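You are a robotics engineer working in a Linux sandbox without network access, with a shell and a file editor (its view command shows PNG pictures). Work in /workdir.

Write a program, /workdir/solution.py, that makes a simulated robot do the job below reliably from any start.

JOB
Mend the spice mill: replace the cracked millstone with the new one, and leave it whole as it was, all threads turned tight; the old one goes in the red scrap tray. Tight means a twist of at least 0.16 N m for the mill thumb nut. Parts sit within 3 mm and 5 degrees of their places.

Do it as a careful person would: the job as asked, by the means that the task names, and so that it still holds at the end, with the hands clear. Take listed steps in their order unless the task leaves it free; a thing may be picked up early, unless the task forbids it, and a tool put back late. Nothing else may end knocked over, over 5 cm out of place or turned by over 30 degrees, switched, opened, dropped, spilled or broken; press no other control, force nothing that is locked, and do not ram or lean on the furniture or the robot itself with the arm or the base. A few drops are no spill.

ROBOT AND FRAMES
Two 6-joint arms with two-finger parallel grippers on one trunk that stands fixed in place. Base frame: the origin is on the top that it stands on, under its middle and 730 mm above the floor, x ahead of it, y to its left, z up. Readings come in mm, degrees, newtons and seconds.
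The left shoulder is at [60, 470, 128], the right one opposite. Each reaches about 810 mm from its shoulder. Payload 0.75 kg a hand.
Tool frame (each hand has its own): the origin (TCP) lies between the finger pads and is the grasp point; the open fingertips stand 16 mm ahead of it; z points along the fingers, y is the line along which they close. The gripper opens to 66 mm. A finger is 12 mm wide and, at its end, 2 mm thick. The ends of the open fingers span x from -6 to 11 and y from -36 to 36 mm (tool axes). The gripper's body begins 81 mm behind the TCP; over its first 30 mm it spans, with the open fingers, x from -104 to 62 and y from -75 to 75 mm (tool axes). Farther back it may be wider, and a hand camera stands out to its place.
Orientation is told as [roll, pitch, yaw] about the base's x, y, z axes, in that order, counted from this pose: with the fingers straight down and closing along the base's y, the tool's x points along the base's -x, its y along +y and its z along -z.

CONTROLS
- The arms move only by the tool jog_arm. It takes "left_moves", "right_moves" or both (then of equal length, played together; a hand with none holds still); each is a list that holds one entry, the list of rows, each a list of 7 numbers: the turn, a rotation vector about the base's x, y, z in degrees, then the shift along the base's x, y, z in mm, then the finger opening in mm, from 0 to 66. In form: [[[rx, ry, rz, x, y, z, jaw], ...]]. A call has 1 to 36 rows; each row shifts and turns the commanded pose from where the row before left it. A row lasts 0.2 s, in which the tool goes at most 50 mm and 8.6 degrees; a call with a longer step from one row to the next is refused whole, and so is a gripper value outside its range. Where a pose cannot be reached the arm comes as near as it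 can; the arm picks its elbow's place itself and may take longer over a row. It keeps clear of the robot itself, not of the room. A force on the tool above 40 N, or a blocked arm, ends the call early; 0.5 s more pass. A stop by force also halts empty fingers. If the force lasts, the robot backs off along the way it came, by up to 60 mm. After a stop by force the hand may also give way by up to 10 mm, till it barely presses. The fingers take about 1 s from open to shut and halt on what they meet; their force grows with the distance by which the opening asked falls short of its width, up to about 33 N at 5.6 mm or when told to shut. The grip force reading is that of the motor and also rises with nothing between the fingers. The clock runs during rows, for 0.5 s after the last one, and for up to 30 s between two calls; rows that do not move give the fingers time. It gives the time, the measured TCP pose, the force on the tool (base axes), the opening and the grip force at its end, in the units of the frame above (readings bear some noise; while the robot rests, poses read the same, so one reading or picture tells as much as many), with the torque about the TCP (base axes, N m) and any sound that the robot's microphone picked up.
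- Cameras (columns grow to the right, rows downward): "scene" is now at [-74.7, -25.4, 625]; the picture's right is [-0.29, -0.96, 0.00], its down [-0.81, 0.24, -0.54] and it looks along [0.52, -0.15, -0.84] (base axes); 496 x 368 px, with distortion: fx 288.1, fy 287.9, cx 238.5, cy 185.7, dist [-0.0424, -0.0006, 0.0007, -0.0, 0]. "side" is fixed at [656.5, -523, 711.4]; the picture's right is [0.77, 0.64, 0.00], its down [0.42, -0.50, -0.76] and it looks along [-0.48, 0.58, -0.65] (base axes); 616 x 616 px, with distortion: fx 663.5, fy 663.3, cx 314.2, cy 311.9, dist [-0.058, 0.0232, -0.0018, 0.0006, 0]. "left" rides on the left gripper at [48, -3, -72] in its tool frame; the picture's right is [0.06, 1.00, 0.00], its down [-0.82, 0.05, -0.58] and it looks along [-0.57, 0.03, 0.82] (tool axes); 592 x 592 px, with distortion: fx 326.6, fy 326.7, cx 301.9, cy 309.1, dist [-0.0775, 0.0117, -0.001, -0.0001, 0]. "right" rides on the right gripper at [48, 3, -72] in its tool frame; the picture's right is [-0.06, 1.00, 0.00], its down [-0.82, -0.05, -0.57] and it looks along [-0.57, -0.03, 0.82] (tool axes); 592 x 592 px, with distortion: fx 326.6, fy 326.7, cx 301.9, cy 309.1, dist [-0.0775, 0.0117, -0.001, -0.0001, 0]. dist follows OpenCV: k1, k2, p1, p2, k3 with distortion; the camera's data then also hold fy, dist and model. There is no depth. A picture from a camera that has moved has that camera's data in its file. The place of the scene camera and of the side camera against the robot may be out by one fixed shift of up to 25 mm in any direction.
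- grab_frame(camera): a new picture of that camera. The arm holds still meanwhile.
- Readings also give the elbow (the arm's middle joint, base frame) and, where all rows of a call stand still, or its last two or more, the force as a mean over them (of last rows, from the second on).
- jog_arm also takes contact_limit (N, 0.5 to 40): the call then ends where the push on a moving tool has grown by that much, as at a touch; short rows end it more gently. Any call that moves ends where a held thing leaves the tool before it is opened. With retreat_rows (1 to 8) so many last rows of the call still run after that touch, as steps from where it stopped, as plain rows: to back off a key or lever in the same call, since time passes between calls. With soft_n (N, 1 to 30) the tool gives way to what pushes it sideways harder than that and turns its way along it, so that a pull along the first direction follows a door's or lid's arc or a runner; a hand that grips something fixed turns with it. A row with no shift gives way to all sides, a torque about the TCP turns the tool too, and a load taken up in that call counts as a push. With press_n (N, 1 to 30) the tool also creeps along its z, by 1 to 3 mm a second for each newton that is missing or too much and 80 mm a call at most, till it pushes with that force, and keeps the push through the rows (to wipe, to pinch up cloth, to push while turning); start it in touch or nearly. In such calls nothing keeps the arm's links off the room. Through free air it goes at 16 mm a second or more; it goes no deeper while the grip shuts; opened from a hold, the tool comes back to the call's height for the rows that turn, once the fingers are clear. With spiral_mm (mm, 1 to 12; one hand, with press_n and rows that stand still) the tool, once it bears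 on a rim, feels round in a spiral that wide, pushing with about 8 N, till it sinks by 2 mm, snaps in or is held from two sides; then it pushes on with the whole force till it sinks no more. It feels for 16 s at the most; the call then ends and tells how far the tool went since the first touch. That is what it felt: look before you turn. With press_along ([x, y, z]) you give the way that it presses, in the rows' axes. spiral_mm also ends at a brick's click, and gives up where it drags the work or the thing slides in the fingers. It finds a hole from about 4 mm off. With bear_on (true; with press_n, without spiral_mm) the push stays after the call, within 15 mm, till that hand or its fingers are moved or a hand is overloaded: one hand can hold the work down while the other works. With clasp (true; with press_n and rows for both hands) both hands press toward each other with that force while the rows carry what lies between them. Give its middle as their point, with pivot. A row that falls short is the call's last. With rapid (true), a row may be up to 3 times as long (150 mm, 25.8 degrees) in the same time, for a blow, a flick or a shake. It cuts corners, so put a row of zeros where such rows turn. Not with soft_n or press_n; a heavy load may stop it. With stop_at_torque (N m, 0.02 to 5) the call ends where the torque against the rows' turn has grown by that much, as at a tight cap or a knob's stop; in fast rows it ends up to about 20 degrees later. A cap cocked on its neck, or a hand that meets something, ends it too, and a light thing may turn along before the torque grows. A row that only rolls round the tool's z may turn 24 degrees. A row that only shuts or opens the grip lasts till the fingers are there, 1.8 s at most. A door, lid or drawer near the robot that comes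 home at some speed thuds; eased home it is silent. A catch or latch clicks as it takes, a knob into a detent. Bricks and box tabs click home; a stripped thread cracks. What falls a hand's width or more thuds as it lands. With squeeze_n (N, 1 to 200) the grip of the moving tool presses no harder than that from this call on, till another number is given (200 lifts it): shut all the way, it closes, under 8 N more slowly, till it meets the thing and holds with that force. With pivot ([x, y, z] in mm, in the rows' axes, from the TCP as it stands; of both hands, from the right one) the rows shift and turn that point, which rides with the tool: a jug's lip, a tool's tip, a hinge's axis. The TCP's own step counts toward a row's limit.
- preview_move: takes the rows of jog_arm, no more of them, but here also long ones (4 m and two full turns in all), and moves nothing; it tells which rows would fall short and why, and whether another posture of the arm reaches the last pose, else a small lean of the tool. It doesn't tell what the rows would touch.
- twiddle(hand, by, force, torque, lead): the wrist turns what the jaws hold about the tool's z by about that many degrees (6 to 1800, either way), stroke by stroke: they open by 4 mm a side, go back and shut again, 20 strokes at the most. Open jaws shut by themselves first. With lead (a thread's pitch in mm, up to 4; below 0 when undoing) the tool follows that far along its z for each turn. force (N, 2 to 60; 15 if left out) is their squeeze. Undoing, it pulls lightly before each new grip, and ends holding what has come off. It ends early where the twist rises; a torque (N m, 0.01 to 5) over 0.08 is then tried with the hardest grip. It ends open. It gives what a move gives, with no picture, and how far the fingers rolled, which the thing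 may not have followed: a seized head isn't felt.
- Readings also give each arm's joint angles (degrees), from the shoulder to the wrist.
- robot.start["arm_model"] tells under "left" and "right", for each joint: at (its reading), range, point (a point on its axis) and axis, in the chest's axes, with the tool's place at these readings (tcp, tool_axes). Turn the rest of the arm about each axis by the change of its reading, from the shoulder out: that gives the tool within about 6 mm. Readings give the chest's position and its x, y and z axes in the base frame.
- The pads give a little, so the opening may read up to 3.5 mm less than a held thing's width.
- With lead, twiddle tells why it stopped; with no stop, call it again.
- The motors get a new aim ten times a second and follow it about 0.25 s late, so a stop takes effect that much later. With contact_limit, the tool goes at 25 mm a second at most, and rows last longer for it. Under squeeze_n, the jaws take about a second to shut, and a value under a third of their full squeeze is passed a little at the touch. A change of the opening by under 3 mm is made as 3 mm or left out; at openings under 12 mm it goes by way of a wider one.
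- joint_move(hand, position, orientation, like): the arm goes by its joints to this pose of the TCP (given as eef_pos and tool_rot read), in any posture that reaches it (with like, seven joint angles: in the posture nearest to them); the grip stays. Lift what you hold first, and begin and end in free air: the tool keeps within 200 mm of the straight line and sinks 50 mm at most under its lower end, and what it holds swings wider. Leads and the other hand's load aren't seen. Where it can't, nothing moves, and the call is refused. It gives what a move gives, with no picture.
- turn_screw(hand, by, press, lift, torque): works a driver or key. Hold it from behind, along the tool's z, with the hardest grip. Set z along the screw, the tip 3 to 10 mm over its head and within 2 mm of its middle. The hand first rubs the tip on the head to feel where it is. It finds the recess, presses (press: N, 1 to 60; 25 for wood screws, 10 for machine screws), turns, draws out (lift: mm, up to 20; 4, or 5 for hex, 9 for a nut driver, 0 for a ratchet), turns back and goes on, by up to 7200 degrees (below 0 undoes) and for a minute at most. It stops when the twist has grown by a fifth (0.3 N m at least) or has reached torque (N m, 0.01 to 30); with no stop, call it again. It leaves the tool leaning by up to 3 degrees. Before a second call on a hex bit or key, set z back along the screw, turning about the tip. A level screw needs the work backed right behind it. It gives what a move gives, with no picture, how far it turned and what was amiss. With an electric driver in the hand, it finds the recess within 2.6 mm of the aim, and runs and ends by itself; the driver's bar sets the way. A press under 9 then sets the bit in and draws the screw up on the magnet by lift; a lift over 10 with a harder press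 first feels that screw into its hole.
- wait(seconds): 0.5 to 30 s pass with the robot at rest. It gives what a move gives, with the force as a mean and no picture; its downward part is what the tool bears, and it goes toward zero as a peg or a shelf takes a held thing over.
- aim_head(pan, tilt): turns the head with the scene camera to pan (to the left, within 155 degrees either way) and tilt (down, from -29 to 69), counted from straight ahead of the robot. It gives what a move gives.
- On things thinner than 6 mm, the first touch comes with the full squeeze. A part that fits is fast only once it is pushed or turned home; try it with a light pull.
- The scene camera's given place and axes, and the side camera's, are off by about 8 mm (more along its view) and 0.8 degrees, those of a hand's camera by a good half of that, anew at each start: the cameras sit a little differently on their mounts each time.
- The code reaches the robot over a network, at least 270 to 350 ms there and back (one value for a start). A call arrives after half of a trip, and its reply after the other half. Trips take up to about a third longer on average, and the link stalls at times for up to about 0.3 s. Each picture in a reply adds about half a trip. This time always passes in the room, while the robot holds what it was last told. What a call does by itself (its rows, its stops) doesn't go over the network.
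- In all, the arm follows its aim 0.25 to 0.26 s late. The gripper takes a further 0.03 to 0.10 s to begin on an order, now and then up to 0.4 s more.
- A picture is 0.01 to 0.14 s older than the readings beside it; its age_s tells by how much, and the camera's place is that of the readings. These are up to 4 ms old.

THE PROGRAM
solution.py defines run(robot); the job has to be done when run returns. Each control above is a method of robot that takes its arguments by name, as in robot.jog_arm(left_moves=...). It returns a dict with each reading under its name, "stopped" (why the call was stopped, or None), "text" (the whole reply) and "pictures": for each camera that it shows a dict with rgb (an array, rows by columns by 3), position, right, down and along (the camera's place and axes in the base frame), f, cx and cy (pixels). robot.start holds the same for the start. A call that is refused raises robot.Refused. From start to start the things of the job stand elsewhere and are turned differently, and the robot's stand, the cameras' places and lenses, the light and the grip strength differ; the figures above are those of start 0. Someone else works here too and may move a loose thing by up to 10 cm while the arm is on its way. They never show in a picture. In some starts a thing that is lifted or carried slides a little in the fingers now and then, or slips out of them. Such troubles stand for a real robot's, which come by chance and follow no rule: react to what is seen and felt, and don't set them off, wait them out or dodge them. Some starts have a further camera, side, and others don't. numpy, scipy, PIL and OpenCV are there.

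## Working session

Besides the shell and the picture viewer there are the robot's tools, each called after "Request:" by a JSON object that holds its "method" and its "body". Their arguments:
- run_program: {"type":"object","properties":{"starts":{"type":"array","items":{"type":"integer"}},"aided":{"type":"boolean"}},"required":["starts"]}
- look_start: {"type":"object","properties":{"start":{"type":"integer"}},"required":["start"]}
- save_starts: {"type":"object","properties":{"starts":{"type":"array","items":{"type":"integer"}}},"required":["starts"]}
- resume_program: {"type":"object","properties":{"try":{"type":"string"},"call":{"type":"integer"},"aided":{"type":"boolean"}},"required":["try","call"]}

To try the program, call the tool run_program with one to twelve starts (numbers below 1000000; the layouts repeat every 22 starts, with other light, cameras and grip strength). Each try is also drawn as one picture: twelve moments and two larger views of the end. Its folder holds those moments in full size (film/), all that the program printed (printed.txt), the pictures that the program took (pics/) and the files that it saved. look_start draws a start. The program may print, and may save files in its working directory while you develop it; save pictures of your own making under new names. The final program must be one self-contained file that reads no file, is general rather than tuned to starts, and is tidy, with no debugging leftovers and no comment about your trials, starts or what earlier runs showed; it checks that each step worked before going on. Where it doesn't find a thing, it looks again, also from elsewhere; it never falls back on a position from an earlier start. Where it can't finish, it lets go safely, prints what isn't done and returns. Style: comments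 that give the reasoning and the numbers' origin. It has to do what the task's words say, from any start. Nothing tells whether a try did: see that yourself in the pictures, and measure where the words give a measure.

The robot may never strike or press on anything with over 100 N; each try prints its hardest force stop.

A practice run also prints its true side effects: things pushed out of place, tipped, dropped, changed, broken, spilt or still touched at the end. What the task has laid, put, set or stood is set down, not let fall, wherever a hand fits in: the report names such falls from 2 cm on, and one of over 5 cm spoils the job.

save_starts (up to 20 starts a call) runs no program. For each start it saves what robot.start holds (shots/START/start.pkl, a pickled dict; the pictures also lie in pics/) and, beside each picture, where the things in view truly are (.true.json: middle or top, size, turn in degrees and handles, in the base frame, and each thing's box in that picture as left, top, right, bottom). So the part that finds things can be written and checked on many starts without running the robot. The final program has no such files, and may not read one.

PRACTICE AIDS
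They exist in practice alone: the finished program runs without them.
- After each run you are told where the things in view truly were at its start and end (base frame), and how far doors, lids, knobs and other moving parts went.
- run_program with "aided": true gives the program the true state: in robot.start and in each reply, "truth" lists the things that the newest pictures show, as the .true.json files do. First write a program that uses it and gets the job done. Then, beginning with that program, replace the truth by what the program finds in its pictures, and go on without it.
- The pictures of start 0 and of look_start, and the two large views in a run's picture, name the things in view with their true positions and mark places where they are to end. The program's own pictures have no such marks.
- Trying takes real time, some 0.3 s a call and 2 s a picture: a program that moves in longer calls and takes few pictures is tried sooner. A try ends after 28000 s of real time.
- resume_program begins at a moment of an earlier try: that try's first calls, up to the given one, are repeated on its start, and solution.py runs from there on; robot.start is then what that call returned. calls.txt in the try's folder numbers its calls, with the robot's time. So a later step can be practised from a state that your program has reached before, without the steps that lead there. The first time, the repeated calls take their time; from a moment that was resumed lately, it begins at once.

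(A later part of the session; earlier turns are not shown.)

```bash
cd /workdir; wc -l src/*.py solution.py; cat src/g_job.py
```

```text
    92 src/a_geom.py
   140 src/b_shape.py
    57 src/c_parts.py
   190 src/d_view.py
   288 src/e_hand.py
    85 src/f_scene.py
   538 src/g_job.py
  1424 solution.py
  2814 total


# --------------------------------------------------------------------------
# The job.
# --------------------------------------------------------------------------

PAD = np.array([2.0, 0.0, 11.0])   # where the pads bear, in the tool frame: they toe in at their tips
CLEAR = SPINDLE_TOP + 16           # a height that passes over the spindle and the crank's knob
LOW = 90.0                         # a height that passes over the parts on the table
PITCH = 1.25                       # of the spindle's thread
THREAD_START = 160.6               # the height of the nut's underside at which it comes free


class Job:

    def __init__(self, robot):
        self.robot = robot
        self.hands = [Hand(robot, side) for side in ('left', 'right')]
        self.hand = None
        self.old_stone = Part('cracked millstone', STONE, 52, 29, 26, 200, (163,), 60)
        self.new_stone = Part('new millstone', STONE, 52, 29, 26, 200, (163,), 60)
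        self.sleeve = Part('drive sleeve', SLEEVE, 85, 44, 20, 200, (154, 93), 60)
        self.hood = Part('mill hood', HOOD, 33.8, 62, 46, 200, (72, 52))
        self.hopper = Part('mill hopper', HOPPER, 92, 26, 57.4, 15, (102,))
        self.crank = Part('mill crank', CRANK, 140.3, 6.5, 26, 200, (151,), 360)
        self.nut = Part('mill thumb nut', NUT, 152.8, 8, 30, 200, (163,))
        self.fitted = [self.old_stone, self.sleeve, self.hood, self.hopper, self.crank, self.nut]
        self.crank_yaw = None     # the way the crank points, in the mill's frame
        self.mill = None          # the mill as the scene camera sees it
        self.leaflet = None       # for each cell, the distance to the leaflet

    # ---- Seeing ----

    def mill_shape(self, without=()):
        return Shape([BASE] + [(part.shape, part.on_mill) for part in self.fitted if part not in without], 163)

    def survey(self):
        """The table from the scene camera, moved so that the mill is where the working hand knows it."""
        view = View(self.robot.grab_frame(camera='scene')['pictures']['scene'])
        if self.hand:
            view.at = pose(self.hand.scene_shift) @ view.at
        return Plan(view)

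    def find_things(self):
        self.robot.aim_head(pan=0, tilt=68)
        plan = self.survey()
        mill = plan.find(self.mill_shape([self.crank]), 'brass', 70, 52, range(0, 90, 15))
        tray = plan.find(TRAY, 'red', 15, 78, range(0, 180, 15))
        stone = plan.find(STONE, 'white', 25, 42, (0, 20, 40))
        if not (mill and tray and stone):
            raise Trouble('not everything is in view')
        dbg('scene', mill.at[:3, 3], mill.support, tray.at[:3, 3], tray.support, stone.at[:3, 3], stone.support)
        self.mill, self.tray, self.new_stone.at = mill.at, tray.at, stone.at
        self.leaflet = room_round(plan.leaflet())

    def see_fingers(self, view):
        """The fingers in the hand's picture tell how its camera sits."""
        hand, fingers = self.hand, Fingers(self.hand.width)
        view.blinds = []
        fit = view.refine(fingers, hand.at, hand.at, (4, 4, 4, 0.5, 0.5, 0.5), reaches=(22, 12, 6, 3, 2))
        dbg(' fingers', gap_between(hand.at, fit.at), fit.support)
        if fit.support > 0.5:
            hand.learn(view, fingers, fit, hand.tool_for, (0.3, 0.3, 0.4, 0.15, 0.15, 0.15))
        view.blinds = [(fingers, hand.at)]

    def see_mill(self, view, doubt=3.0, without=()):
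        """Fit the mill, expected within about 'doubt' mm, and learn from it."""
        hand, shape = self.hand, self.mill_shape(without)
        doubts = (doubt,) * 3 + (1 + doubt / 5,) * 3
        fit = max((view.find(shape, raised(hand.mill, lift), doubts, 2.5 * doubt)
                   for lift in ((0, -doubt, doubt) if doubt > 5 else (0,))), key=lambda fit: fit.score)
        dbg(' mill', gap_between(hand.mill, fit.at, 150 * UP), fit.support, fit.count, tru('spice mill base'))
        if fit.support < 0.5 or fit.count < 40:
            return False
        hand.learn(view, shape, fit, hand.mill_for, (0.3, 0.3, 0.5, 0.2, 0.2, 0.3))
        return True

    def see_part(self, view, part, guess, within, yaws=(0,), blinds=(), slant=3):
        doubt = (max(within, 2),) * 2 + (4, slant, slant, 8 if len(yaws) == 1 else 180)
        fit = view.find(part.shape, guess, doubt, within, yaws, blinds, tries=4)
        fit = view.settle(part.shape, fit, guess, doubt, part.hold * UP, blinds)
        dbg(' part', part.name, fit.at[:3, 3], gap_between(guess, fit.at), fit.support, fit.count, tru(part.name))
        return fit if fit.support > 0.55 and fit.count > 30 else None

    def see_on_mill(self, view, part, yaws=(0,)):
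        """Measure how a part sits on the mill."""
        mill = self.hand.mill
        fit = self.see_part(view, part, mill @ part.on_mill, 3, yaws, [(self.mill_shape([part]), mill)])
        if fit:
            part.on_mill = inverse(mill) @ fit.at
        return fit

    def see_load(self):
        """Look, and measure how the held part sits in the fingers."""
        hand, part = self.hand, self.hand.load
        view, guess, doubt = hand.look(), hand.at @ hand.grip, (3, 3, 3, 6, 6, 6)
        fit = view.refine(part.shape, guess, guess, doubt, reaches=(12, 6, 2.5))
        fit = view.settle(part.shape, fit, guess, doubt, part.hold * UP)
        dbg(' load', part.name, gap_between(guess, fit.at), fit.support, fit.count, (inverse(hand.at) @ fit.at)[:3, 3], np.degrees((inverse(hand.at) @ fit.at)[:2, 2]), tru(part.name))
        if fit.support < 0.5:
            raise Trouble(f'the {part.name} is not in the hand')
        hand.grip = inverse(hand.at) @ fit.at
        view.blinds.append((part.shape, fit.at))
        return view

    # ---- Getting about ----

    def rest(self, hand):
        """Straight ahead of its shoulder and high up, an arm is out of the way and out of the picture."""
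        goal = hand.arm.stance(hand.arm.shoulder * [1, 1, 0] + [330, 0, 320], np.zeros(3))
        if length(hand.at[:2, 3] - goal[:2, 3]) > 60:
            up = raised(hand.at, max(0, 320 - hand.at[2, 3]))
            if hand.arm.stretch(up) < 580:
                hand.go(up)
            hand.go(goal)

    def underside(self, at):
        """The height of the lowest point of the fingers and their load."""
        hand = self.hand
        tips = carry(at, [0, 0, 20])[2]
        return min(tips, (at @ hand.grip)[2, 3] - 3) if hand.load else tips

    def travel(self, goal):
        """Up, then across, to above the goal or to the goal itself if that is high enough."""
        hand = self.hand
        start, end = hand.at[:3, 3], goal[:3, 3]
        if length((end - start)[:2]) < 30 and length(gap_between(hand.at, goal)[3:]) < 20:
            return
        way = start + np.linspace(0, 1, 20)[:, None] * (end - start)
        level = CLEAR if length((way - hand.mill[:3, 3])[:, :2]).min() < 150 else LOW
        if self.underside(hand.at) < level - 8:
            hand.go(raised(hand.at, level - self.underside(hand.at)), pace=20)
        hand.go(raised(goal, max(0, level - self.underside(goal))))

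    def approach(self, goal, point=(0, 0, 0)):
        self.travel(self.hand.aside(raised(goal, 48), 14))
        self.hand.approach(goal, point)
        dbg(' approach', gap_between(goal, self.hand.at, point))

    def overlook(self, roll=0.0, height=135.0):
        """Look at the whole mill from above."""
        hand, middle, point = self.hand, carry(self.hand.mill, 90 * UP), np.array([-15, 0, height])
        goal = hand.arm.stance(middle, point, hand.arm.lean_for([middle + 15 * UP], point + [15, 0, 0]), roll)
        self.travel(goal)
        if abs(gap_between(hand.goal, goal)).max() > 0.1:
            hand.go(goal, pace=20)
        return hand.look()

    def use(self, hand):
        """Bring this hand to the mill, and the other away.  The first time, it
        looks from four sides with three openings to learn its offsets."""
        if hand is self.hand:
            return
        known = self.hand.mill if self.hand else upright(self.mill[:3, 3] * [1, 1, 0], yaw_of(self.mill))
        if self.hand:
            self.rest(self.hand)
        self.hand = hand
        dbg('USE', hand.side)
        unknown = [self.crank] if self.crank_yaw is None else []
        if hand.trained:
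            hand.loosen(5)
            if not self.see_mill(self.overlook(), 6):
                raise Trouble('the mill is not in view')
            return
        hand.expect_mill(known)
        for roll, height, opening, doubt in ((0, 160, 30, 15), (65, 145, 50, 5), (-65, 145, 66, 5), (0, 130, 66, 3)):
            hand.jaw = opening
            view = self.overlook(roll, height)
            self.see_fingers(view)
            if not self.see_mill(view, doubt, unknown):
                raise Trouble('the mill is not in view')
        hand.trained, hand.scene_shift = True, hand.mill[:3, 3] - self.mill[:3, 3]
        dbg(' state', hand.state)
        if unknown:
            view = self.overlook(0, 160)
            self.see_mill(view, 3, unknown)
            if not self.see_on_mill(view, self.crank, range(0, 360, 10)):
                raise Trouble('the crank is not in view')
            self.crank_yaw = yaw_of(self.crank.on_mill)
            for part in (self.old_stone, self.sleeve):
                part.on_mill = upright(part.seat * UP, self.crank_yaw)

    def hand_for(self, *places):
        """The hand with the shortest way to the farthest place, unless the leaflet stands in it."""
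        def cost(hand):
            ways = [np.linspace(hand.arm.shoulder, place, 30) for place in places]
            return max(length((way[-1] - way[0])[:2]) + 1000 * (self.leaflet[cell_of(way)].min() < 30) for way in ways)
        return min(self.hands, key=cost)

    def free_spot(self):
        """Bare table for a part and the fingers round it, in easy reach and near the mill."""
        hand = self.hand
        room = room_round(~self.survey().bare)
        reach, far = (length((GROUND - place)[..., :2]) for place in (hand.arm.shoulder, hand.mill[:3, 3]))
        # The gripper's body needs 130 mm from tall things: the leaflet, the mill, the robot's post.
        spots = GROUND[(room > 45) & (reach > 220) & (reach < 500) & (far > 150) & (length(GROUND) > 140)]
        if not len(spots):
            raise Trouble('there is no free place on the table')
        cells = cell_of(spots)
        ways = [np.linspace(start, spots, 12) for start in (hand.arm.shoulder, hand.mill[:3, 3])]
        tall = np.minimum(self.leaflet[cell_of(ways[0])].min(0), self.leaflet[cell_of(ways[1][4:])].min(0))
        inner = length((ways[1] - hand.arm.shoulder)[..., :2]).min(0)
        cost = (far[cells] + abs(reach[cells] - 350) + 30 * np.maximum(0, 75 - room[cells])
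                + 10 * np.maximum(0, 130 - tall) + 10 * np.maximum(0, 210 - inner))
        dbg(' spot', spots[cost.argmin()], room[cells][cost.argmin()], tall[cost.argmin()], cost.min())
        return spots[cost.argmin()]

    # ---- Taking and letting go ----

    def pad(self, part):
        """The nut is held on the roll axis, so that it can be turned."""
        return PAD - [1.2, 0, 0] if part is self.nut else PAD

    def grasp(self, part, at, lean, roll=0.0):
        """The tool's pose for holding a part that has this pose."""
        arm, place = self.hand.arm, carry(at, part.hold * UP)
        if part is self.crank:
            # Along the crank, or up to 25 degrees off where the last joint would be at its stop.
            roll = np.clip(wrap(bearing(place - arm.shoulder) - yaw_of(at)), -155, 155)
        slant = np.cross(UP, at[:3, 2])
        return nudged(arm.stance(place, self.pad(part), lean, roll), np.r_[0, 0, 0, np.degrees(slant)], place)

    def lean(self, part, *places):
        """The lean at which the hand can take a part over the spindle and to these places."""
        over = carry(self.hand.mill, (SPINDLE_TOP + part.hold + 55) * UP)
        places = [over] + [place * [1, 1, 0] + (part.hold + 80) * UP for place in places]
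        return 0 if part in (self.nut, self.crank) else self.hand.arm.lean_for(places, PAD)

    def hover(self, part):
        """How far above the grasp the fingertips are well over the part's top."""
        return part.shape.height - part.hold + 13

    def close(self, part, at):
        hand = self.hand
        hand.set_jaw(0, squeeze_n=part.squeeze)
        dbg(' close', part.name, gap_between(hand.goal, hand.at), hand.width, hand.reply[hand.side + '_grip_force'])
        if not -4.5 < hand.width - part.width < 2:
            raise Trouble(f'the fingers did not close on the {part.name}')
        hand.load, hand.grip = part, inverse(hand.at) @ at

    def open(self):
        hand = self.hand
        part, hand.load = hand.load, None
        hand.set_jaw(part.width + 18)

    def reach_on_mill(self, part, lean=0, roll=0.0):
        """Bring the open fingers round a part on the mill; gives the part's pose."""
        hand = self.hand
        hand.jaw = min(OPEN, part.width + 20)

        def where():
            return hand.mill @ upright(part.on_mill[:3, 3], yaw_of(part.on_mill))

        self.approach(raised(self.grasp(part, where(), lean, roll), self.hover(part)), PAD)
        view = hand.look()
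        if not self.see_mill(view) or not self.see_on_mill(view, part):
            raise Trouble(f'the {part.name} is not in view')
        goal = self.grasp(part, where(), lean, roll)
        hand.descend(raised(goal, 6), PAD, stride=6)
        hand.descend(goal, PAD)
        return hand.mill @ part.on_mill

    def take_off(self, part, lean):
        """Lift a part off the spindle."""
        dbg('TAKE OFF', part.name, lean)
        hand = self.hand
        self.close(part, self.reach_on_mill(part, lean))
        self.fitted.remove(part)
        hand.rise(SPINDLE_TOP + 8 - part.seat, hand.grip[:3, 3])
        self.see_load()
        hand.loosen(1.5)

    def find_on_table(self, part):
        """Look for a part where it was last seen, and round about."""
        hand = self.hand
        place, point = carry(part.at, part.shape.height * UP), np.array([-25, 0, 115])
        goal = hand.arm.stance(place, point, hand.arm.lean_for([place], point))
        self.travel(goal)
        if abs(gap_between(hand.goal, goal)).max() > 0.1:
            hand.go(goal, pace=20)
        view = hand.look()
        guess = upright(part.at[:3, 3], yaw_of(part.at))
        yaws = range(0, part.period or 1, 15)
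        for within in (25, 120):
            fit = self.see_part(view, part, guess, within, yaws, slant=10 if part is self.new_stone else 3)
            if fit:
                part.at = fit.at
                return
        raise Trouble(f'the {part.name} is not in view')

    def pick_up(self, part, lean):
        dbg('PICK UP', part.name, lean)
        hand = self.hand
        hand.jaw = OPEN
        self.find_on_table(part)
        hand.jaw = min(OPEN, part.width + 20)
        goal = self.grasp(part, part.at, lean)
        self.approach(pose(self.hover(part) * part.at[:3, 2]) @ goal, PAD)
        fit = self.see_part(hand.look(), part, part.at, 6)
        if not fit or length(fit.at[:2, 3] - part.at[:2, 3]) > 6:
            raise Trouble(f'the {part.name} has moved')
        part.at = fit.at
        goal = self.grasp(part, part.at, lean)
        for left in (*np.arange(self.hover(part) - 5, 7, -5), 6, 3, 0):
            hand.step(pose(left * part.at[:3, 2]) @ goal, PAD)
        self.close(part, part.at)
        hand.rise(15, PAD)
        self.see_load()

    def lower(self, at, tight, last):
        """Lower the held part along the z of the pose 'at', slowly near the heights
        in 'tight', down to the height 'last'.  Gives the height at which it was held up."""
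        hand = self.hand
        mouth, line = hand.grip[:3, 3], at @ inverse(hand.grip)
        height = hand.goal[2, 3] - line[2, 3]
        while height > last:
            height -= np.clip(min([height - z - 4 for z in tight if height > z - 4.5], default=0), 1.5, 5)
            hand.step(raised(line, height), mouth)
            behind = gap_between(hand.goal, hand.at, mouth)[2]
            dbg(' lower', height, gap_between(hand.goal, hand.at, mouth), fz(hand), hand.hang)
            if behind > 2:
                # A joint may just have stuck; then a little more push sets it going.
                hand.step(hand.goal, mouth)
                dbg(' again', height, gap_between(hand.goal, hand.at, mouth), fz(hand), hand.hang)
                if gap_between(hand.goal, hand.at, mouth)[2] > behind - 0.6:
                    return height + behind
        return None

    def held_as(self, place, yaw=None, period=None):
        """The held part's pose upright at a place, with the hand facing away from its
        shoulder, or as nearly so as the wanted yaw, give or take whole periods, allows."""
        hand = self.hand
        natural = (yaw_of(hand.at @ hand.grip) + bearing(place - hand.arm.shoulder)
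                   - bearing(hand.at[:3, 1]) + 90)
        return upright(place, natural + (wrap(yaw - natural, period) if period else 0))

    def let_go(self):
        """Take the push off, so that the hand does not drop, then open and rise clear."""
        hand, part = self.hand, self.hand.load
        hand.shove([[0, 0, 1.5 * max(0, hand.at[2, 3] - hand.goal[2, 3]), 0, 0, 0]])
        at = hand.at @ hand.grip
        self.open()
        dbg(' opened', gap_between(at, hand.at @ hand.grip), tru(part.name))
        hand.go(raised(hand.at, self.hover(part) + 15), pace=10)
        return at

    def set_down(self, place, floor=0.0):
        hand, part = self.hand, self.hand.load
        dbg('SET DOWN', part.name, place)
        place = place * [1, 1, 0]
        if part is self.crank:
            place = place - 30 * heading(bearing(place - hand.arm.shoulder))
        self.approach(raised(self.held_as(place), floor + 16) @ inverse(hand.grip), hand.grip[:3, 3])
        self.see_load()
        height = self.lower(self.held_as(place), (floor + 4, floor - 3), floor - 12)
        dbg(' touched', height)
        if height is None:
            raise Trouble(f'the {part.name} did not touch down')
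        part.at = self.let_go()
        fit = self.see_part(hand.look(), part, part.at, 6)
        if not fit:
            raise Trouble(f'the {part.name} does not stand where it was put')
        part.at = fit.at

    # ---- Putting parts on ----

    def seat_for(self, part):
        """The held part's pose on the spindle's axis, at the height zero."""
        hand, below = self.hand, self.fitted[-1] if self.fitted else None
        yaw, place = self.crank_yaw, np.zeros(3)
        if part in (self.sleeve, self.crank):
            below = self.sleeve if part is self.crank else self.new_stone
            yaw += wrap(yaw_of(below.on_mill) - yaw, 60)
        if part is self.crank:
            place = carry(below.on_mill, 66 * UP) * [1, 1, 0]
        if part is self.hopper:
            place = carry(below.on_mill, 68 * UP) * [1, 1, 0]
        return self.held_as(carry(hand.mill, place), yaw + yaw_of(hand.mill), part.period)

    def wiggle(self, part, height):
        """Pressing lightly, feel about for the way in; True once the part sinks."""
        hand = self.hand
        mouth, start = hand.grip[:3, 3], (hand.at @ hand.grip)[2, 3]
        angles = np.arange(1, 17) * np.pi / 4
        for size in (1, 2, 3):
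            sway = np.sin(angles / 2) * (3 * size if part.period else 0)
            radius = np.r_[0.5, np.ones(14), 0] * size * 1.3
            hand.shove(np.column_stack([radius * np.cos(angles), radius * np.sin(angles), np.zeros((16, 3)), sway]), mouth)
            dbg(' wiggle', size, gap_between(hand.goal, hand.at, mouth), fz(hand))
            if (hand.at @ hand.grip)[2, 3] < start - 1.2:
                return True
        return False

    def put_on(self, part):
        dbg('PUT ON', part.name)
        hand = self.hand
        seat = THREAD_START if part is self.nut else part.seat
        hover = max(SPINDLE_TOP + 5, part.tight[0] + 9)
        if part.shape in (STONE, HOOD):
            # These hide the mill, so it is looked at from a step round the waist.
            at = self.seat_for(part)
            aside = raised(at, CLEAR + 8)
            self.travel(nudged(aside, np.r_[0, 0, 0, 0, 0, np.degrees(85 / length((at[:3, 3] - hand.arm.shoulder)[:2]))],
                               hand.arm.shoulder) @ inverse(hand.grip))
            self.see_mill(self.see_load())
        for attempt in range(8):
            self.approach(raised(self.seat_for(part), hover) @ inverse(hand.grip), hand.grip[:3, 3])
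            self.see_mill(self.see_load(), 2)
            at = self.seat_for(part)
            if attempt > 1:
                at = pose(0.9 * heading(attempt * 137)) @ at
            for _ in range(5):
                height = self.lower(at, (*part.tight, seat), seat - 6)
                dbg(' held up at', height)
                if height is None:
                    raise Trouble(f'the {part.name} did not touch down')
                view = self.see_load()
                self.see_mill(view, 2)
                now = inverse(hand.mill) @ hand.at @ hand.grip
                dbg(' on mill', now[:3, 3], np.degrees(now[:2, 2]), yaw_of(now), 'to seat', gap_between(self.seat_for(part), hand.at @ hand.grip))
                if now[2, 3] < seat + (1.2 if part is self.nut else 2.5):
                    part.on_mill = now
                    return
                if not self.wiggle(part, height):
                    break
                hand.goal = hand.at
                at = upright((hand.at @ hand.grip)[:3, 3] * [1, 1, 0], yaw_of(hand.at @ hand.grip))
            hand.rise(hover + 3 - (hand.at @ hand.grip)[2, 3], hand.grip[:3, 3])
        raise Trouble(f'the {part.name} does not go on')

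    def fit(self, part):
        hand = self.hand
        self.put_on(part)
        self.let_go()
        self.fitted.append(part)
        hand.loosen(1.5)
        hand.jaw = OPEN
        view = self.overlook()
        self.see_mill(view, 3, [part])
        self.see_on_mill(view, part)
        dbg(' SEATED', part.name, part.on_mill[:3, 3] - part.seat * UP, tilt_of(part.on_mill), wrap(yaw_of(part.on_mill) - self.crank_yaw, part.period or 1))

    # ---- The nut ----

    def regrip(self, roll, squeeze, height):
        """Open, wind the last joint to 'roll', come back onto the axis, and close again."""
        hand = self.hand
        self.open()
        hand.roll(roll - hand.aim[5])
        view = hand.look()
        self.see_mill(view, 2, [self.nut])
        self.see_on_mill(view, self.nut)
        place = carry(hand.mill, (height + self.nut.hold) * UP)
        goal = hand.goal = hand.arm.stance(place, self.pad(self.nut), 0, roll)
        dbg(' regrip', gap_between(goal, hand.at, PAD), self.nut.on_mill[:3, 3])
        for _ in range(3):
            if length(gap_between(hand.at, goal, PAD)[:3] * [1, 1, 0.4]) > 0.8:
                hand.step(goal, PAD, reverse=True)
                dbg('  centre', gap_between(goal, hand.at, PAD))
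        hand.set_jaw(0, squeeze_n=squeeze)
        hand.load, hand.grip = self.nut, inverse(hand.at) @ hand.mill @ self.nut.on_mill

    def undo_nut(self):
        dbg('UNDO')
        hand, nut = self.hand, self.nut
        self.close(nut, self.reach_on_mill(nut, 0, 150))
        for _ in range(4):
            hand.roll(-10, pace=4)
            dbg(' break', hand.twist, hand.width, fz(hand), tru(nut.name))
        hand.roll(-250)
        for stroke in range(7):
            self.regrip(165 if stroke == 6 else 145, 15, nut.seat + 1 + 0.8 * stroke)
            hand.roll(-330 if stroke == 6 else -290)
            dbg(' stroke', stroke, hand.twist, fz(hand), tru(nut.name))
        hand.rise(6, PAD)
        hand.rise(8, PAD)
        self.fitted.remove(nut)
        self.see_load()

    def do_up_nut(self):
        hand, nut = self.hand, self.nut
        self.put_on(nut)
        self.fitted.append(nut)
        hand.roll(165 - hand.aim[5])
        for stroke in range(14):
            dbg(' stroke', stroke, hand.twist, fz(hand), (hand.at @ hand.grip)[2, 3], tru(nut.name))
            self.regrip(-150, 15, min(nut.on_mill[2, 3], THREAD_START))
            left = (nut.on_mill[2, 3] - nut.seat) / PITCH * 360
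            dbg(' left', left)
            if left < 200:
                break
            hand.shove([[0, 0, -1, 0, 0, 0]])
            hand.roll(min(300, left - 130))
        hand.set_jaw(0, squeeze_n=200)
        free = []
        while True:
            if hand.aim[5] > 150:
                self.regrip(-150, 200, nut.seat)
            hand.roll(12 if not free or hand.twist > np.median(free) - 0.05 else 3, pace=6)
            free.append(hand.twist)
            dbg(' tighten', hand.joints[5], hand.aim[5] - hand.joints[5], hand.twist, hand.width, fz(hand))
            if abs(hand.twist - free[0]) > 0.24 or len(free) > 60:
                break
        hand.roll(-2)
        self.open()
        hand.go(raised(hand.at, 40), pace=10)

    # ---- From start to end ----

    def run(self):
        for hand in self.hands:
            hand.reset_aim()
            self.rest(hand)
        self.find_things()
        mill = self.mill[:3, 3]
        main = self.hand_for(mill)
        self.use(main)
        self.undo_nut()
        self.set_down(self.free_spot())
        for part in (self.crank, self.hopper, self.hood, self.sleeve):
            self.take_off(part, self.lean(part))
            self.set_down(self.free_spot())
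        self.use(self.hand_for(mill, self.tray[:3, 3]))
        tray = self.tray[:3, 3] + self.hand.scene_shift
        self.take_off(self.old_stone, self.lean(self.old_stone, tray))
        self.set_down(tray, TRAY_FLOOR)
        self.use(self.hand_for(mill, self.new_stone.at[:3, 3]))
        self.new_stone.at = upright((self.new_stone.at[:3, 3] + self.hand.scene_shift) * [1, 1, 0] + 6 * UP)
        self.pick_up(self.new_stone, self.lean(self.new_stone, self.new_stone.at[:3, 3]))
        self.fit(self.new_stone)
        self.use(main)
        for part in (self.sleeve, self.hood, self.hopper, self.crank):
            self.pick_up(part, self.lean(part))
            self.fit(part)
        self.pick_up(self.nut, 0)
        self.do_up_nut()
        self.see_mill(self.overlook())
        self.rest(self.hand)
```

```bash
cd /workdir; cat src/e_hand.py; cat tmp/harness.py; cat tmp/mk.py; cat tmp/o.sh
```

```text
# --------------------------------------------------------------------------
# Arms.  The joints truly stand some degrees off their readings, so each hand
# learns these offsets, and its camera's seat, from its own pictures.
# --------------------------------------------------------------------------

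OPEN = 66.0


def gap_between(start, end, point=(0, 0, 0)):
    """Shift of a point that rides with the pose, and the turn, from start to end."""
    return np.r_[carry(end, point) - carry(start, point), turn_vector(end[:3, :3] @ start[:3, :3].T)]


def eased(rows):
    """Shares of a move that starts and ends softly and at its fastest would take so many rows."""
    count = int(1.6 * rows) + 1
    return (1 - np.cos(np.pi * np.arange(1, count + 1) / count)) / 2


class Arm:
    """One arm's kinematics, from the robot's own model."""

    MOVING = [0, 1, 3, 4, 5, 6]   # waist, shoulder, elbow, forearm, wrist, roll

    def __init__(self, start, side):
        model = start['arm_model'][side]
        chest = pose(start['chest position'], squared(np.transpose(start['chest axes'])))
        self.zero, self.limits, points, axes = (np.array(model[key], float)[self.MOVING]
                                                for key in ('at', 'range', 'point', 'axis'))
        self.points = carry(chest, points)
        self.axes = axes @ chest[:3, :3].T / length(axes)[:, None]
        self.tool = chest @ pose(model['tcp'], squared(np.transpose(model['tool_axes'])))
        self.shoulder = self.points[1]

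    def forward(self, joints, point=(0, 0, 0)):
        """The tool's pose, and how a point of the tool moves with each joint."""
        at, points, axes = np.eye(4), [], []
        for place, axis, angle in zip(self.points, self.axes, joints - self.zero):
            points.append(carry(at, place))
            axes.append(at[:3, :3] @ axis)
            rotation = turn(axis * angle)
            at = at @ pose(place - rotation @ place, rotation)
        at = at @ self.tool
        return at, np.vstack([np.radians(np.cross(axes, carry(at, point) - points)).T, np.transpose(axes)])

    def solve(self, goal, joints):
        for _ in range(25):
            at, slopes = self.forward(joints)
            step = np.linalg.solve(slopes.T @ slopes + 1e-4 * np.eye(6), slopes.T @ gap_between(at, goal))
            joints = joints + step / max(1.0, abs(step).max() / 25)
            if abs(step).max() < 1e-3:
                break
        return joints

    def posture(self, goal):
        """The elbow-up posture for a pose with the fingers more or less down."""
        waist = bearing(carry(goal, [0, 0, -200]) - self.shoulder)   # the wrist is 200 mm behind the TCP
        joints = self.solve(goal, np.array([waist, 15, 70, 0, 95, wrap(waist - bearing(-goal[:3, 0]))]))
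        return np.r_[joints[:5], wrap(joints[5])]

    def stretch(self, goal):
        """From the shoulder to the wrist; the arm is straight at 605 mm."""
        return length(carry(goal, [0, 0, -200]) - self.shoulder)

    def stance(self, place, point, lean=0.0, roll=0.0):
        """The pose that brings a point of the tool to a place, with the fingers
        down but leaning away from the shoulder, and the last joint at 'roll'."""
        outwards = bearing(place - self.shoulder)
        rotation = turn(-lean * heading(outwards + 90)) @ turn((outwards - roll) * UP) @ FINGERS_DOWN
        return pose(place - rotation @ point, rotation)

    def lean_for(self, places, point):
        """The least lean that keeps the elbow bent at all these places."""
        return next((lean for lean in range(0, 45, 5)
                     if all(self.stretch(self.stance(place, point, lean)) < 575 for place in places)), 45)

    def leeway(self, goal):
        """Degrees left to the nearest joint limit; below zero where out of reach."""
        joints = self.posture(goal)
        if abs(gap_between(self.forward(joints)[0], goal)).max() > 0.5:
            return -90.0
        return min((joints - self.limits[:, 0]).min(), (self.limits[:, 1] - joints).min())


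class Hand:
    """An arm with its gripper and camera.  Poses are true ones, as far as known.

    A Kalman filter holds six joint offsets, the camera's shift and turn on its
    mount, and the mill's x, y and yaw, the one landmark that every look shares."""

    # Twice the spread that the task states: degrees for the joints, then mm and degrees.
    DOUBT = np.array([1.0, 1.2, 1.2, 2.0, 3.0, 2.5, 4, 4, 4, 0.5, 0.5, 0.5, 40, 40, 20])
    # A joint that reverses stands still for about 1.4 times this much of its command.
    SLACK = np.array([0.2, 0.9, 0.6, 0, 0.5, 0])

    def __init__(self, robot, side):
        self.robot, self.side, self.arm = robot, side, Arm(robot.start, side)
        self.state, self.spread = np.zeros(15), np.diag(self.DOUBT ** 2)
        self.joints = self.arm.zero
        self.note(robot.start)
        self.aim = self.seen_from = self.joints
        self.mount = inverse(self.arm.forward(self.joints)[0]) @ View(robot.start['pictures'][side]).at
        self.goal = self.at            # where the last move was to end
        self.jaw = OPEN                # the opening asked for
        self.load = None               # the part that is held
        self.grip = None               # its pose in the tool frame
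        self.trained = False           # whether the offsets have been learnt
        self.scene_shift = np.zeros(3) # from the scene camera's places to this hand's
        self.course = np.zeros(6)      # the way each joint last ran

    def note(self, reply):
        self.reply = reply
        rotation = Rotation.from_euler('xyz', reply[self.side + '_tool_rot'], degrees=True).as_matrix()
        self.joints = self.arm.solve(pose(reply[self.side + '_eef_pos'], rotation @ FINGERS_DOWN),
                                     np.array(reply[self.side + '_joint angles'], float)[Arm.MOVING])
        self.width = reply[self.side + '_width']
        self.twist = float(np.dot(reply[self.side + '_wrist_torque'], (rotation @ FINGERS_DOWN)[:, 2]))
        return reply

    def tool_for(self, state):
        return self.arm.forward(self.joints + state[:6])[0]

    def camera_for(self, state):
        return self.tool_for(state) @ nudged(self.mount, state[6:12], self.mount[:3, 3])

    @staticmethod
    def mill_for(state):
        return upright([*state[12:14], 0], state[14])

    @property
    def at(self):
        return self.tool_for(self.state)

    @property
    def mill(self):
        return self.mill_for(self.state)

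    def expect_mill(self, at):
        """Forget where the mill stood and start again from this guess."""
        self.state[12:] = *at[:2, 3], yaw_of(at)
        self.spread[12:, :] = self.spread[:, 12:] = 0
        self.spread[12:, 12:] = np.diag(self.DOUBT[12:] ** 2)

    def loosen(self, by):
        """The mill may have been nudged by about this many mm and half as many degrees."""
        self.spread[12:, 12:] += np.diag(np.square([by, by, by / 2]))

    def look(self):
        view = View(self.robot.grab_frame(camera=self.side)['pictures'][self.side])
        # The joints creep on a little after a move; the picture's pose is the newer reading.
        self.joints = self.arm.solve(view.at @ inverse(self.mount), self.joints)
        view.at = self.camera_for(self.state)
        view.blinds = [(Fingers(self.width + (2 if self.load else 0)), self.at)]
        return view

    def learn(self, view, shape, fit, expected, floor):
        """Update the filter with a fit whose pose should be expected(state).
        'floor' is the error of the fit that its spread does not show."""
        # The offsets change with posture: about 0.1 degree for each 10 of travel.
        travel = min(length((self.joints - self.seen_from)[:5]), 30)
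        self.spread[:6, :6] += np.eye(6) * (0.02 + 0.006 * travel) ** 2
        self.seen_from = self.joints
        seen, middle = inverse(view.at) @ fit.at, shape.height / 2 * UP

        def misfit(state):
            return gap_between(self.camera_for(state) @ seen, expected(state), middle)

        state = self.state
        for _ in range(3):
            miss = misfit(state)
            slopes = np.column_stack([(misfit(state + 0.01 * step) - miss) / 0.01 for step in np.eye(15)])
            gain = self.spread @ slopes.T @ np.linalg.inv(
                slopes @ self.spread @ slopes.T + fit.spread + np.diag(np.square(floor)))
            state = self.state - gain @ (miss + slopes @ (self.state - state))
        self.state, self.spread = state, (np.eye(15) - gain @ slopes) @ self.spread
        camera = self.camera_for(state)
        view.blinds = [(blind, camera @ inverse(view.at) @ at) for blind, at in view.blinds]
        view.at, fit.at = camera, camera @ seen

    def reset_aim(self):
        """Rows only tell steps; a move by joints gives the command a known value."""
        self.aim = self.joints
        self.note(self.robot.joint_move(hand=self.side, position=self.reply[self.side + '_eef_pos'],
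                                        orientation=self.reply[self.side + '_tool_rot'],
                                        like=self.reply[self.side + '_joint angles']))

    def play(self, aims, **options):
        """Command these postures, one a row, with the present opening."""
        aims = np.array([self.aim, *aims])
        for step in np.diff(aims, axis=0):
            self.course = np.where(abs(step) > 0.03, np.sign(step), self.course)
        poses = [self.arm.forward(aim)[0] for aim in aims]
        rows = [[*np.roll(gap_between(a, b), 3).tolist(), float(self.jaw)] for a, b in zip(poses, poses[1:])]
        self.aim = aims[-1]
        for first in range(0, len(rows), 36):
            self.note(self.robot.jog_arm(**{self.side + '_moves': [rows[first:first + 36]]}, **options))
            if self.reply['stopped']:
                self.aim = self.joints   # a stop sets the command to the measured pose
                raise Halted(self.reply['stopped'])

    def above(self, goal):
        """The command that leaves the hand at the goal: it hangs 11 mm low at a
        reach of 470 mm, and that grows with the square of the reach."""
        return raised(goal, length((goal[:3, 3] - self.arm.shoulder)[:2]) ** 2 / 20000)

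    def go(self, goal, pace=35.0, **options):
        """A straight move, eased at both ends, of at most 'pace' mm a row."""
        self.goal, goal = goal, self.above(goal)
        first, last = self.aim + self.state[:6], self.arm.posture(goal)
        start = self.arm.forward(first)[0]
        sweep = max(length(gap_between(start, goal)[3:]), abs(last[5] - last[0] - first[5] + first[0]))
        aims = []
        for share in eased(max(length(goal[:3, 3] - start[:3, 3]) / pace, sweep / 7.5)):
            # The turn is blended by joints, so that the roll never passes its stop.
            joints = first + share * (last - first)
            place = start[:3, 3] + share * (goal[:3, 3] - start[:3, 3])
            aims.append(self.arm.solve(pose(place, self.arm.forward(joints)[0][:3, :3]), joints) - self.state[:6])
        self.play(aims, **options)

    def roll(self, angle, pace=22.0, **options):
        """Turn the last joint alone; above zero is clockwise as seen from above."""
        self.play([self.aim + [0, 0, 0, 0, 0, share * angle] for share in eased(abs(angle) / pace)], **options)

    def step(self, goal, point=(0, 0, 0), gain=0.5, reverse=False):
        """One fine step, which also makes up a share of the last one's error.  The
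        joints stick and slip by about 0.6 mm, so a gain near 1 would set them swinging.
        The four heavy joints keep on the way they last ran, unless they may reverse
        and have fallen well behind; then their slack is taken up at once."""
        at, slopes = self.arm.forward(self.joints + self.state[:6], point)
        lacking = np.linalg.solve(slopes, gap_between(at, goal, point))
        turning = reverse & (lacking * self.course < -0.4 * self.SLACK)
        course = np.where(turning, -self.course, self.course)
        wanted = gap_between(self.goal, goal, point) + gain * gap_between(at, self.goal, point)
        weights = 1 / np.array([0.25, 0.25, 0.5, 0.3, 0.3, 0.3])
        bound = course * self.SLACK
        change = lsq_linear(slopes * weights[:, None], wanted * weights,
                            (np.where(bound > 0, 0, -8), np.where(bound < 0, 0, 8))).x
        rows, self.goal = int(length(slopes[:3] @ change) / 4) + 1, goal
        self.play([self.aim + bound * turning + change * (row + 1) / rows for row in range(rows)])

    def descend(self, goal, point=(0, 0, 0), stride=3.0, reverse=False):
        """Straight down in fine steps."""
        height = self.goal[2, 3] - goal[2, 3]
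        for left in np.linspace(height, 0, max(1, int(np.ceil(height / stride - 0.01))) + 1)[1:]:
            self.step(raised(goal, left), point, reverse=reverse)

    def rise(self, height, point=(0, 0, 0)):
        """Straight up: short steps while the joints reverse, then longer ones."""
        start, risen = self.at, 0.0
        self.goal = start
        for stride in (3, 3, 4, 5, 7, *[10] * int(height / 10)):
            if risen < height:
                risen = min(height, risen + stride)
                self.step(raised(start, risen), point, reverse=True)
                dbg(' rise', risen, gap_between(self.goal, self.at, point), fz(self))
                if self.goal[2, 3] - self.at[2, 3] > 7:
                    raise Trouble('the hand is held back')

    def shove(self, changes, point=(0, 0, 0)):
        """Move the command alone, by each of these changes from where it is now."""
        command, aims = self.arm.forward(self.aim + self.state[:6])[0], [self.aim + self.state[:6]]
        for change in np.array(changes, float):
            aims.append(self.arm.solve(nudged(command, change, carry(command, point)), aims[-1]))
        self.play(np.array(aims[1:]) - self.state[:6])

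    @property
    def hang(self):
        """How far the hand is below its command."""
        return self.arm.forward(self.aim)[0][2, 3] - self.arm.forward(self.joints)[0][2, 3]

    def aside(self, goal, share):
        """The pose drawn back towards the shoulder and round the waist."""
        outwards = bearing(goal[:3, 3] - self.arm.shoulder)
        return pose(share * (0.8 * heading(outwards + 90) - heading(outwards))) @ goal

    def approach(self, goal, point=(0, 0, 0)):
        """Come to rest in free air at this pose, slantwise from above, so that
        all joints have taken up their slack and none has to come back."""
        self.go(self.aside(raised(goal, 48), 14))
        self.go(self.aside(raised(goal, 16), 4), pace=12)
        for height, share, gain in ((8, 1.5, 0.9), (3, 0.4, 0.6), (0, 0, 0.5)):
            self.step(self.aside(raised(goal, height), share), point, gain)

    def set_jaw(self, opening, **options):
        self.jaw = float(np.clip(opening, 0, OPEN))
        self.play([self.aim], **options)


# ---- dev harness ----
import pickle, time, traceback, zlib
np.set_printoptions(suppress=True,precision=1,linewidth=250)
class Log:
    def __init__(s,robot):
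        s.r=robot; s.start=robot.start; s.last=robot.start; s.log=[('start',{},robot.start)]; s.Refused=robot.Refused; s.out=open('out.txt','w'); s.n=0; s.truth={t['name']:t for t in robot.start.get('truth',[])}
    def __getattr__(s,n):
        f=getattr(s.r,n)
        def g(**k):
            o=f(**k); s.n+=1
            s.log.append((n,k,{**o,'pictures':{c:{**p,'rgb':cv2.imencode('.png',p['rgb'])[1]} for c,p in o.get('pictures',{}).items()}}))
            if 'left_eef_pos' in o: s.last=o
            if 'truth' in o: s.truth.update({t['name']:t for t in o['truth']})
            if o.get('stopped'): dbg('STOPPED',o['stopped'])
            if 'sound' in o and o['sound']: dbg('SOUND',o['sound'])
            return o
        return g
    def save(s): pickle.dump(s.log,open('log.pkl','wb')); s.out.flush()
LOG=None
def dbg(*a):
    print(f'[{LOG.n} {LOG.last["clock"]:.0f}s]',*[round(float(x),2) if isinstance(x,(float,np.floating)) else x for x in a],file=LOG.out,flush=True)
def fz(h): return np.array(h.reply[h.side+'_wrist_force']).round().astype(int)
def tru(name):
    t=LOG.truth.get(name)
    return '' if not t else 'T'+str([*[int(x) for x in t.get('centre',t.get('top'))],int(t['yaw']),t.get('tilt')]).replace(' ','')
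def run(robot):
    global LOG
    LOG=Log(robot)
    try: main(LOG)
    except Exception: print(traceback.format_exc()[-1200:]); dbg(traceback.format_exc()[-1200:])
    finally: LOG.save()
def main(r): Job(r).run()
import sys,glob
src=''.join(open(f).read() for f in sorted(glob.glob('/workdir/src/[a-y]_*.py')))
open('/workdir/solution.py','w').write(src+open('/workdir/tmp/harness.py').read()+''.join(open(f).read() for f in sys.argv[1:]))
compile(open('/workdir/solution.py').read(),'s','exec')
d=/workdir/runs/$(ls /workdir/runs | tail -1); [ -n "$1" ] && d=/workdir/runs/$1; echo $d; cat $d/out.txt $d/printed.txt | grep -v fingers | sed 's/\.0,/,/g; s/\.0\]/]/g; s/  */ /g' | cut -c1-${2:-170}
```

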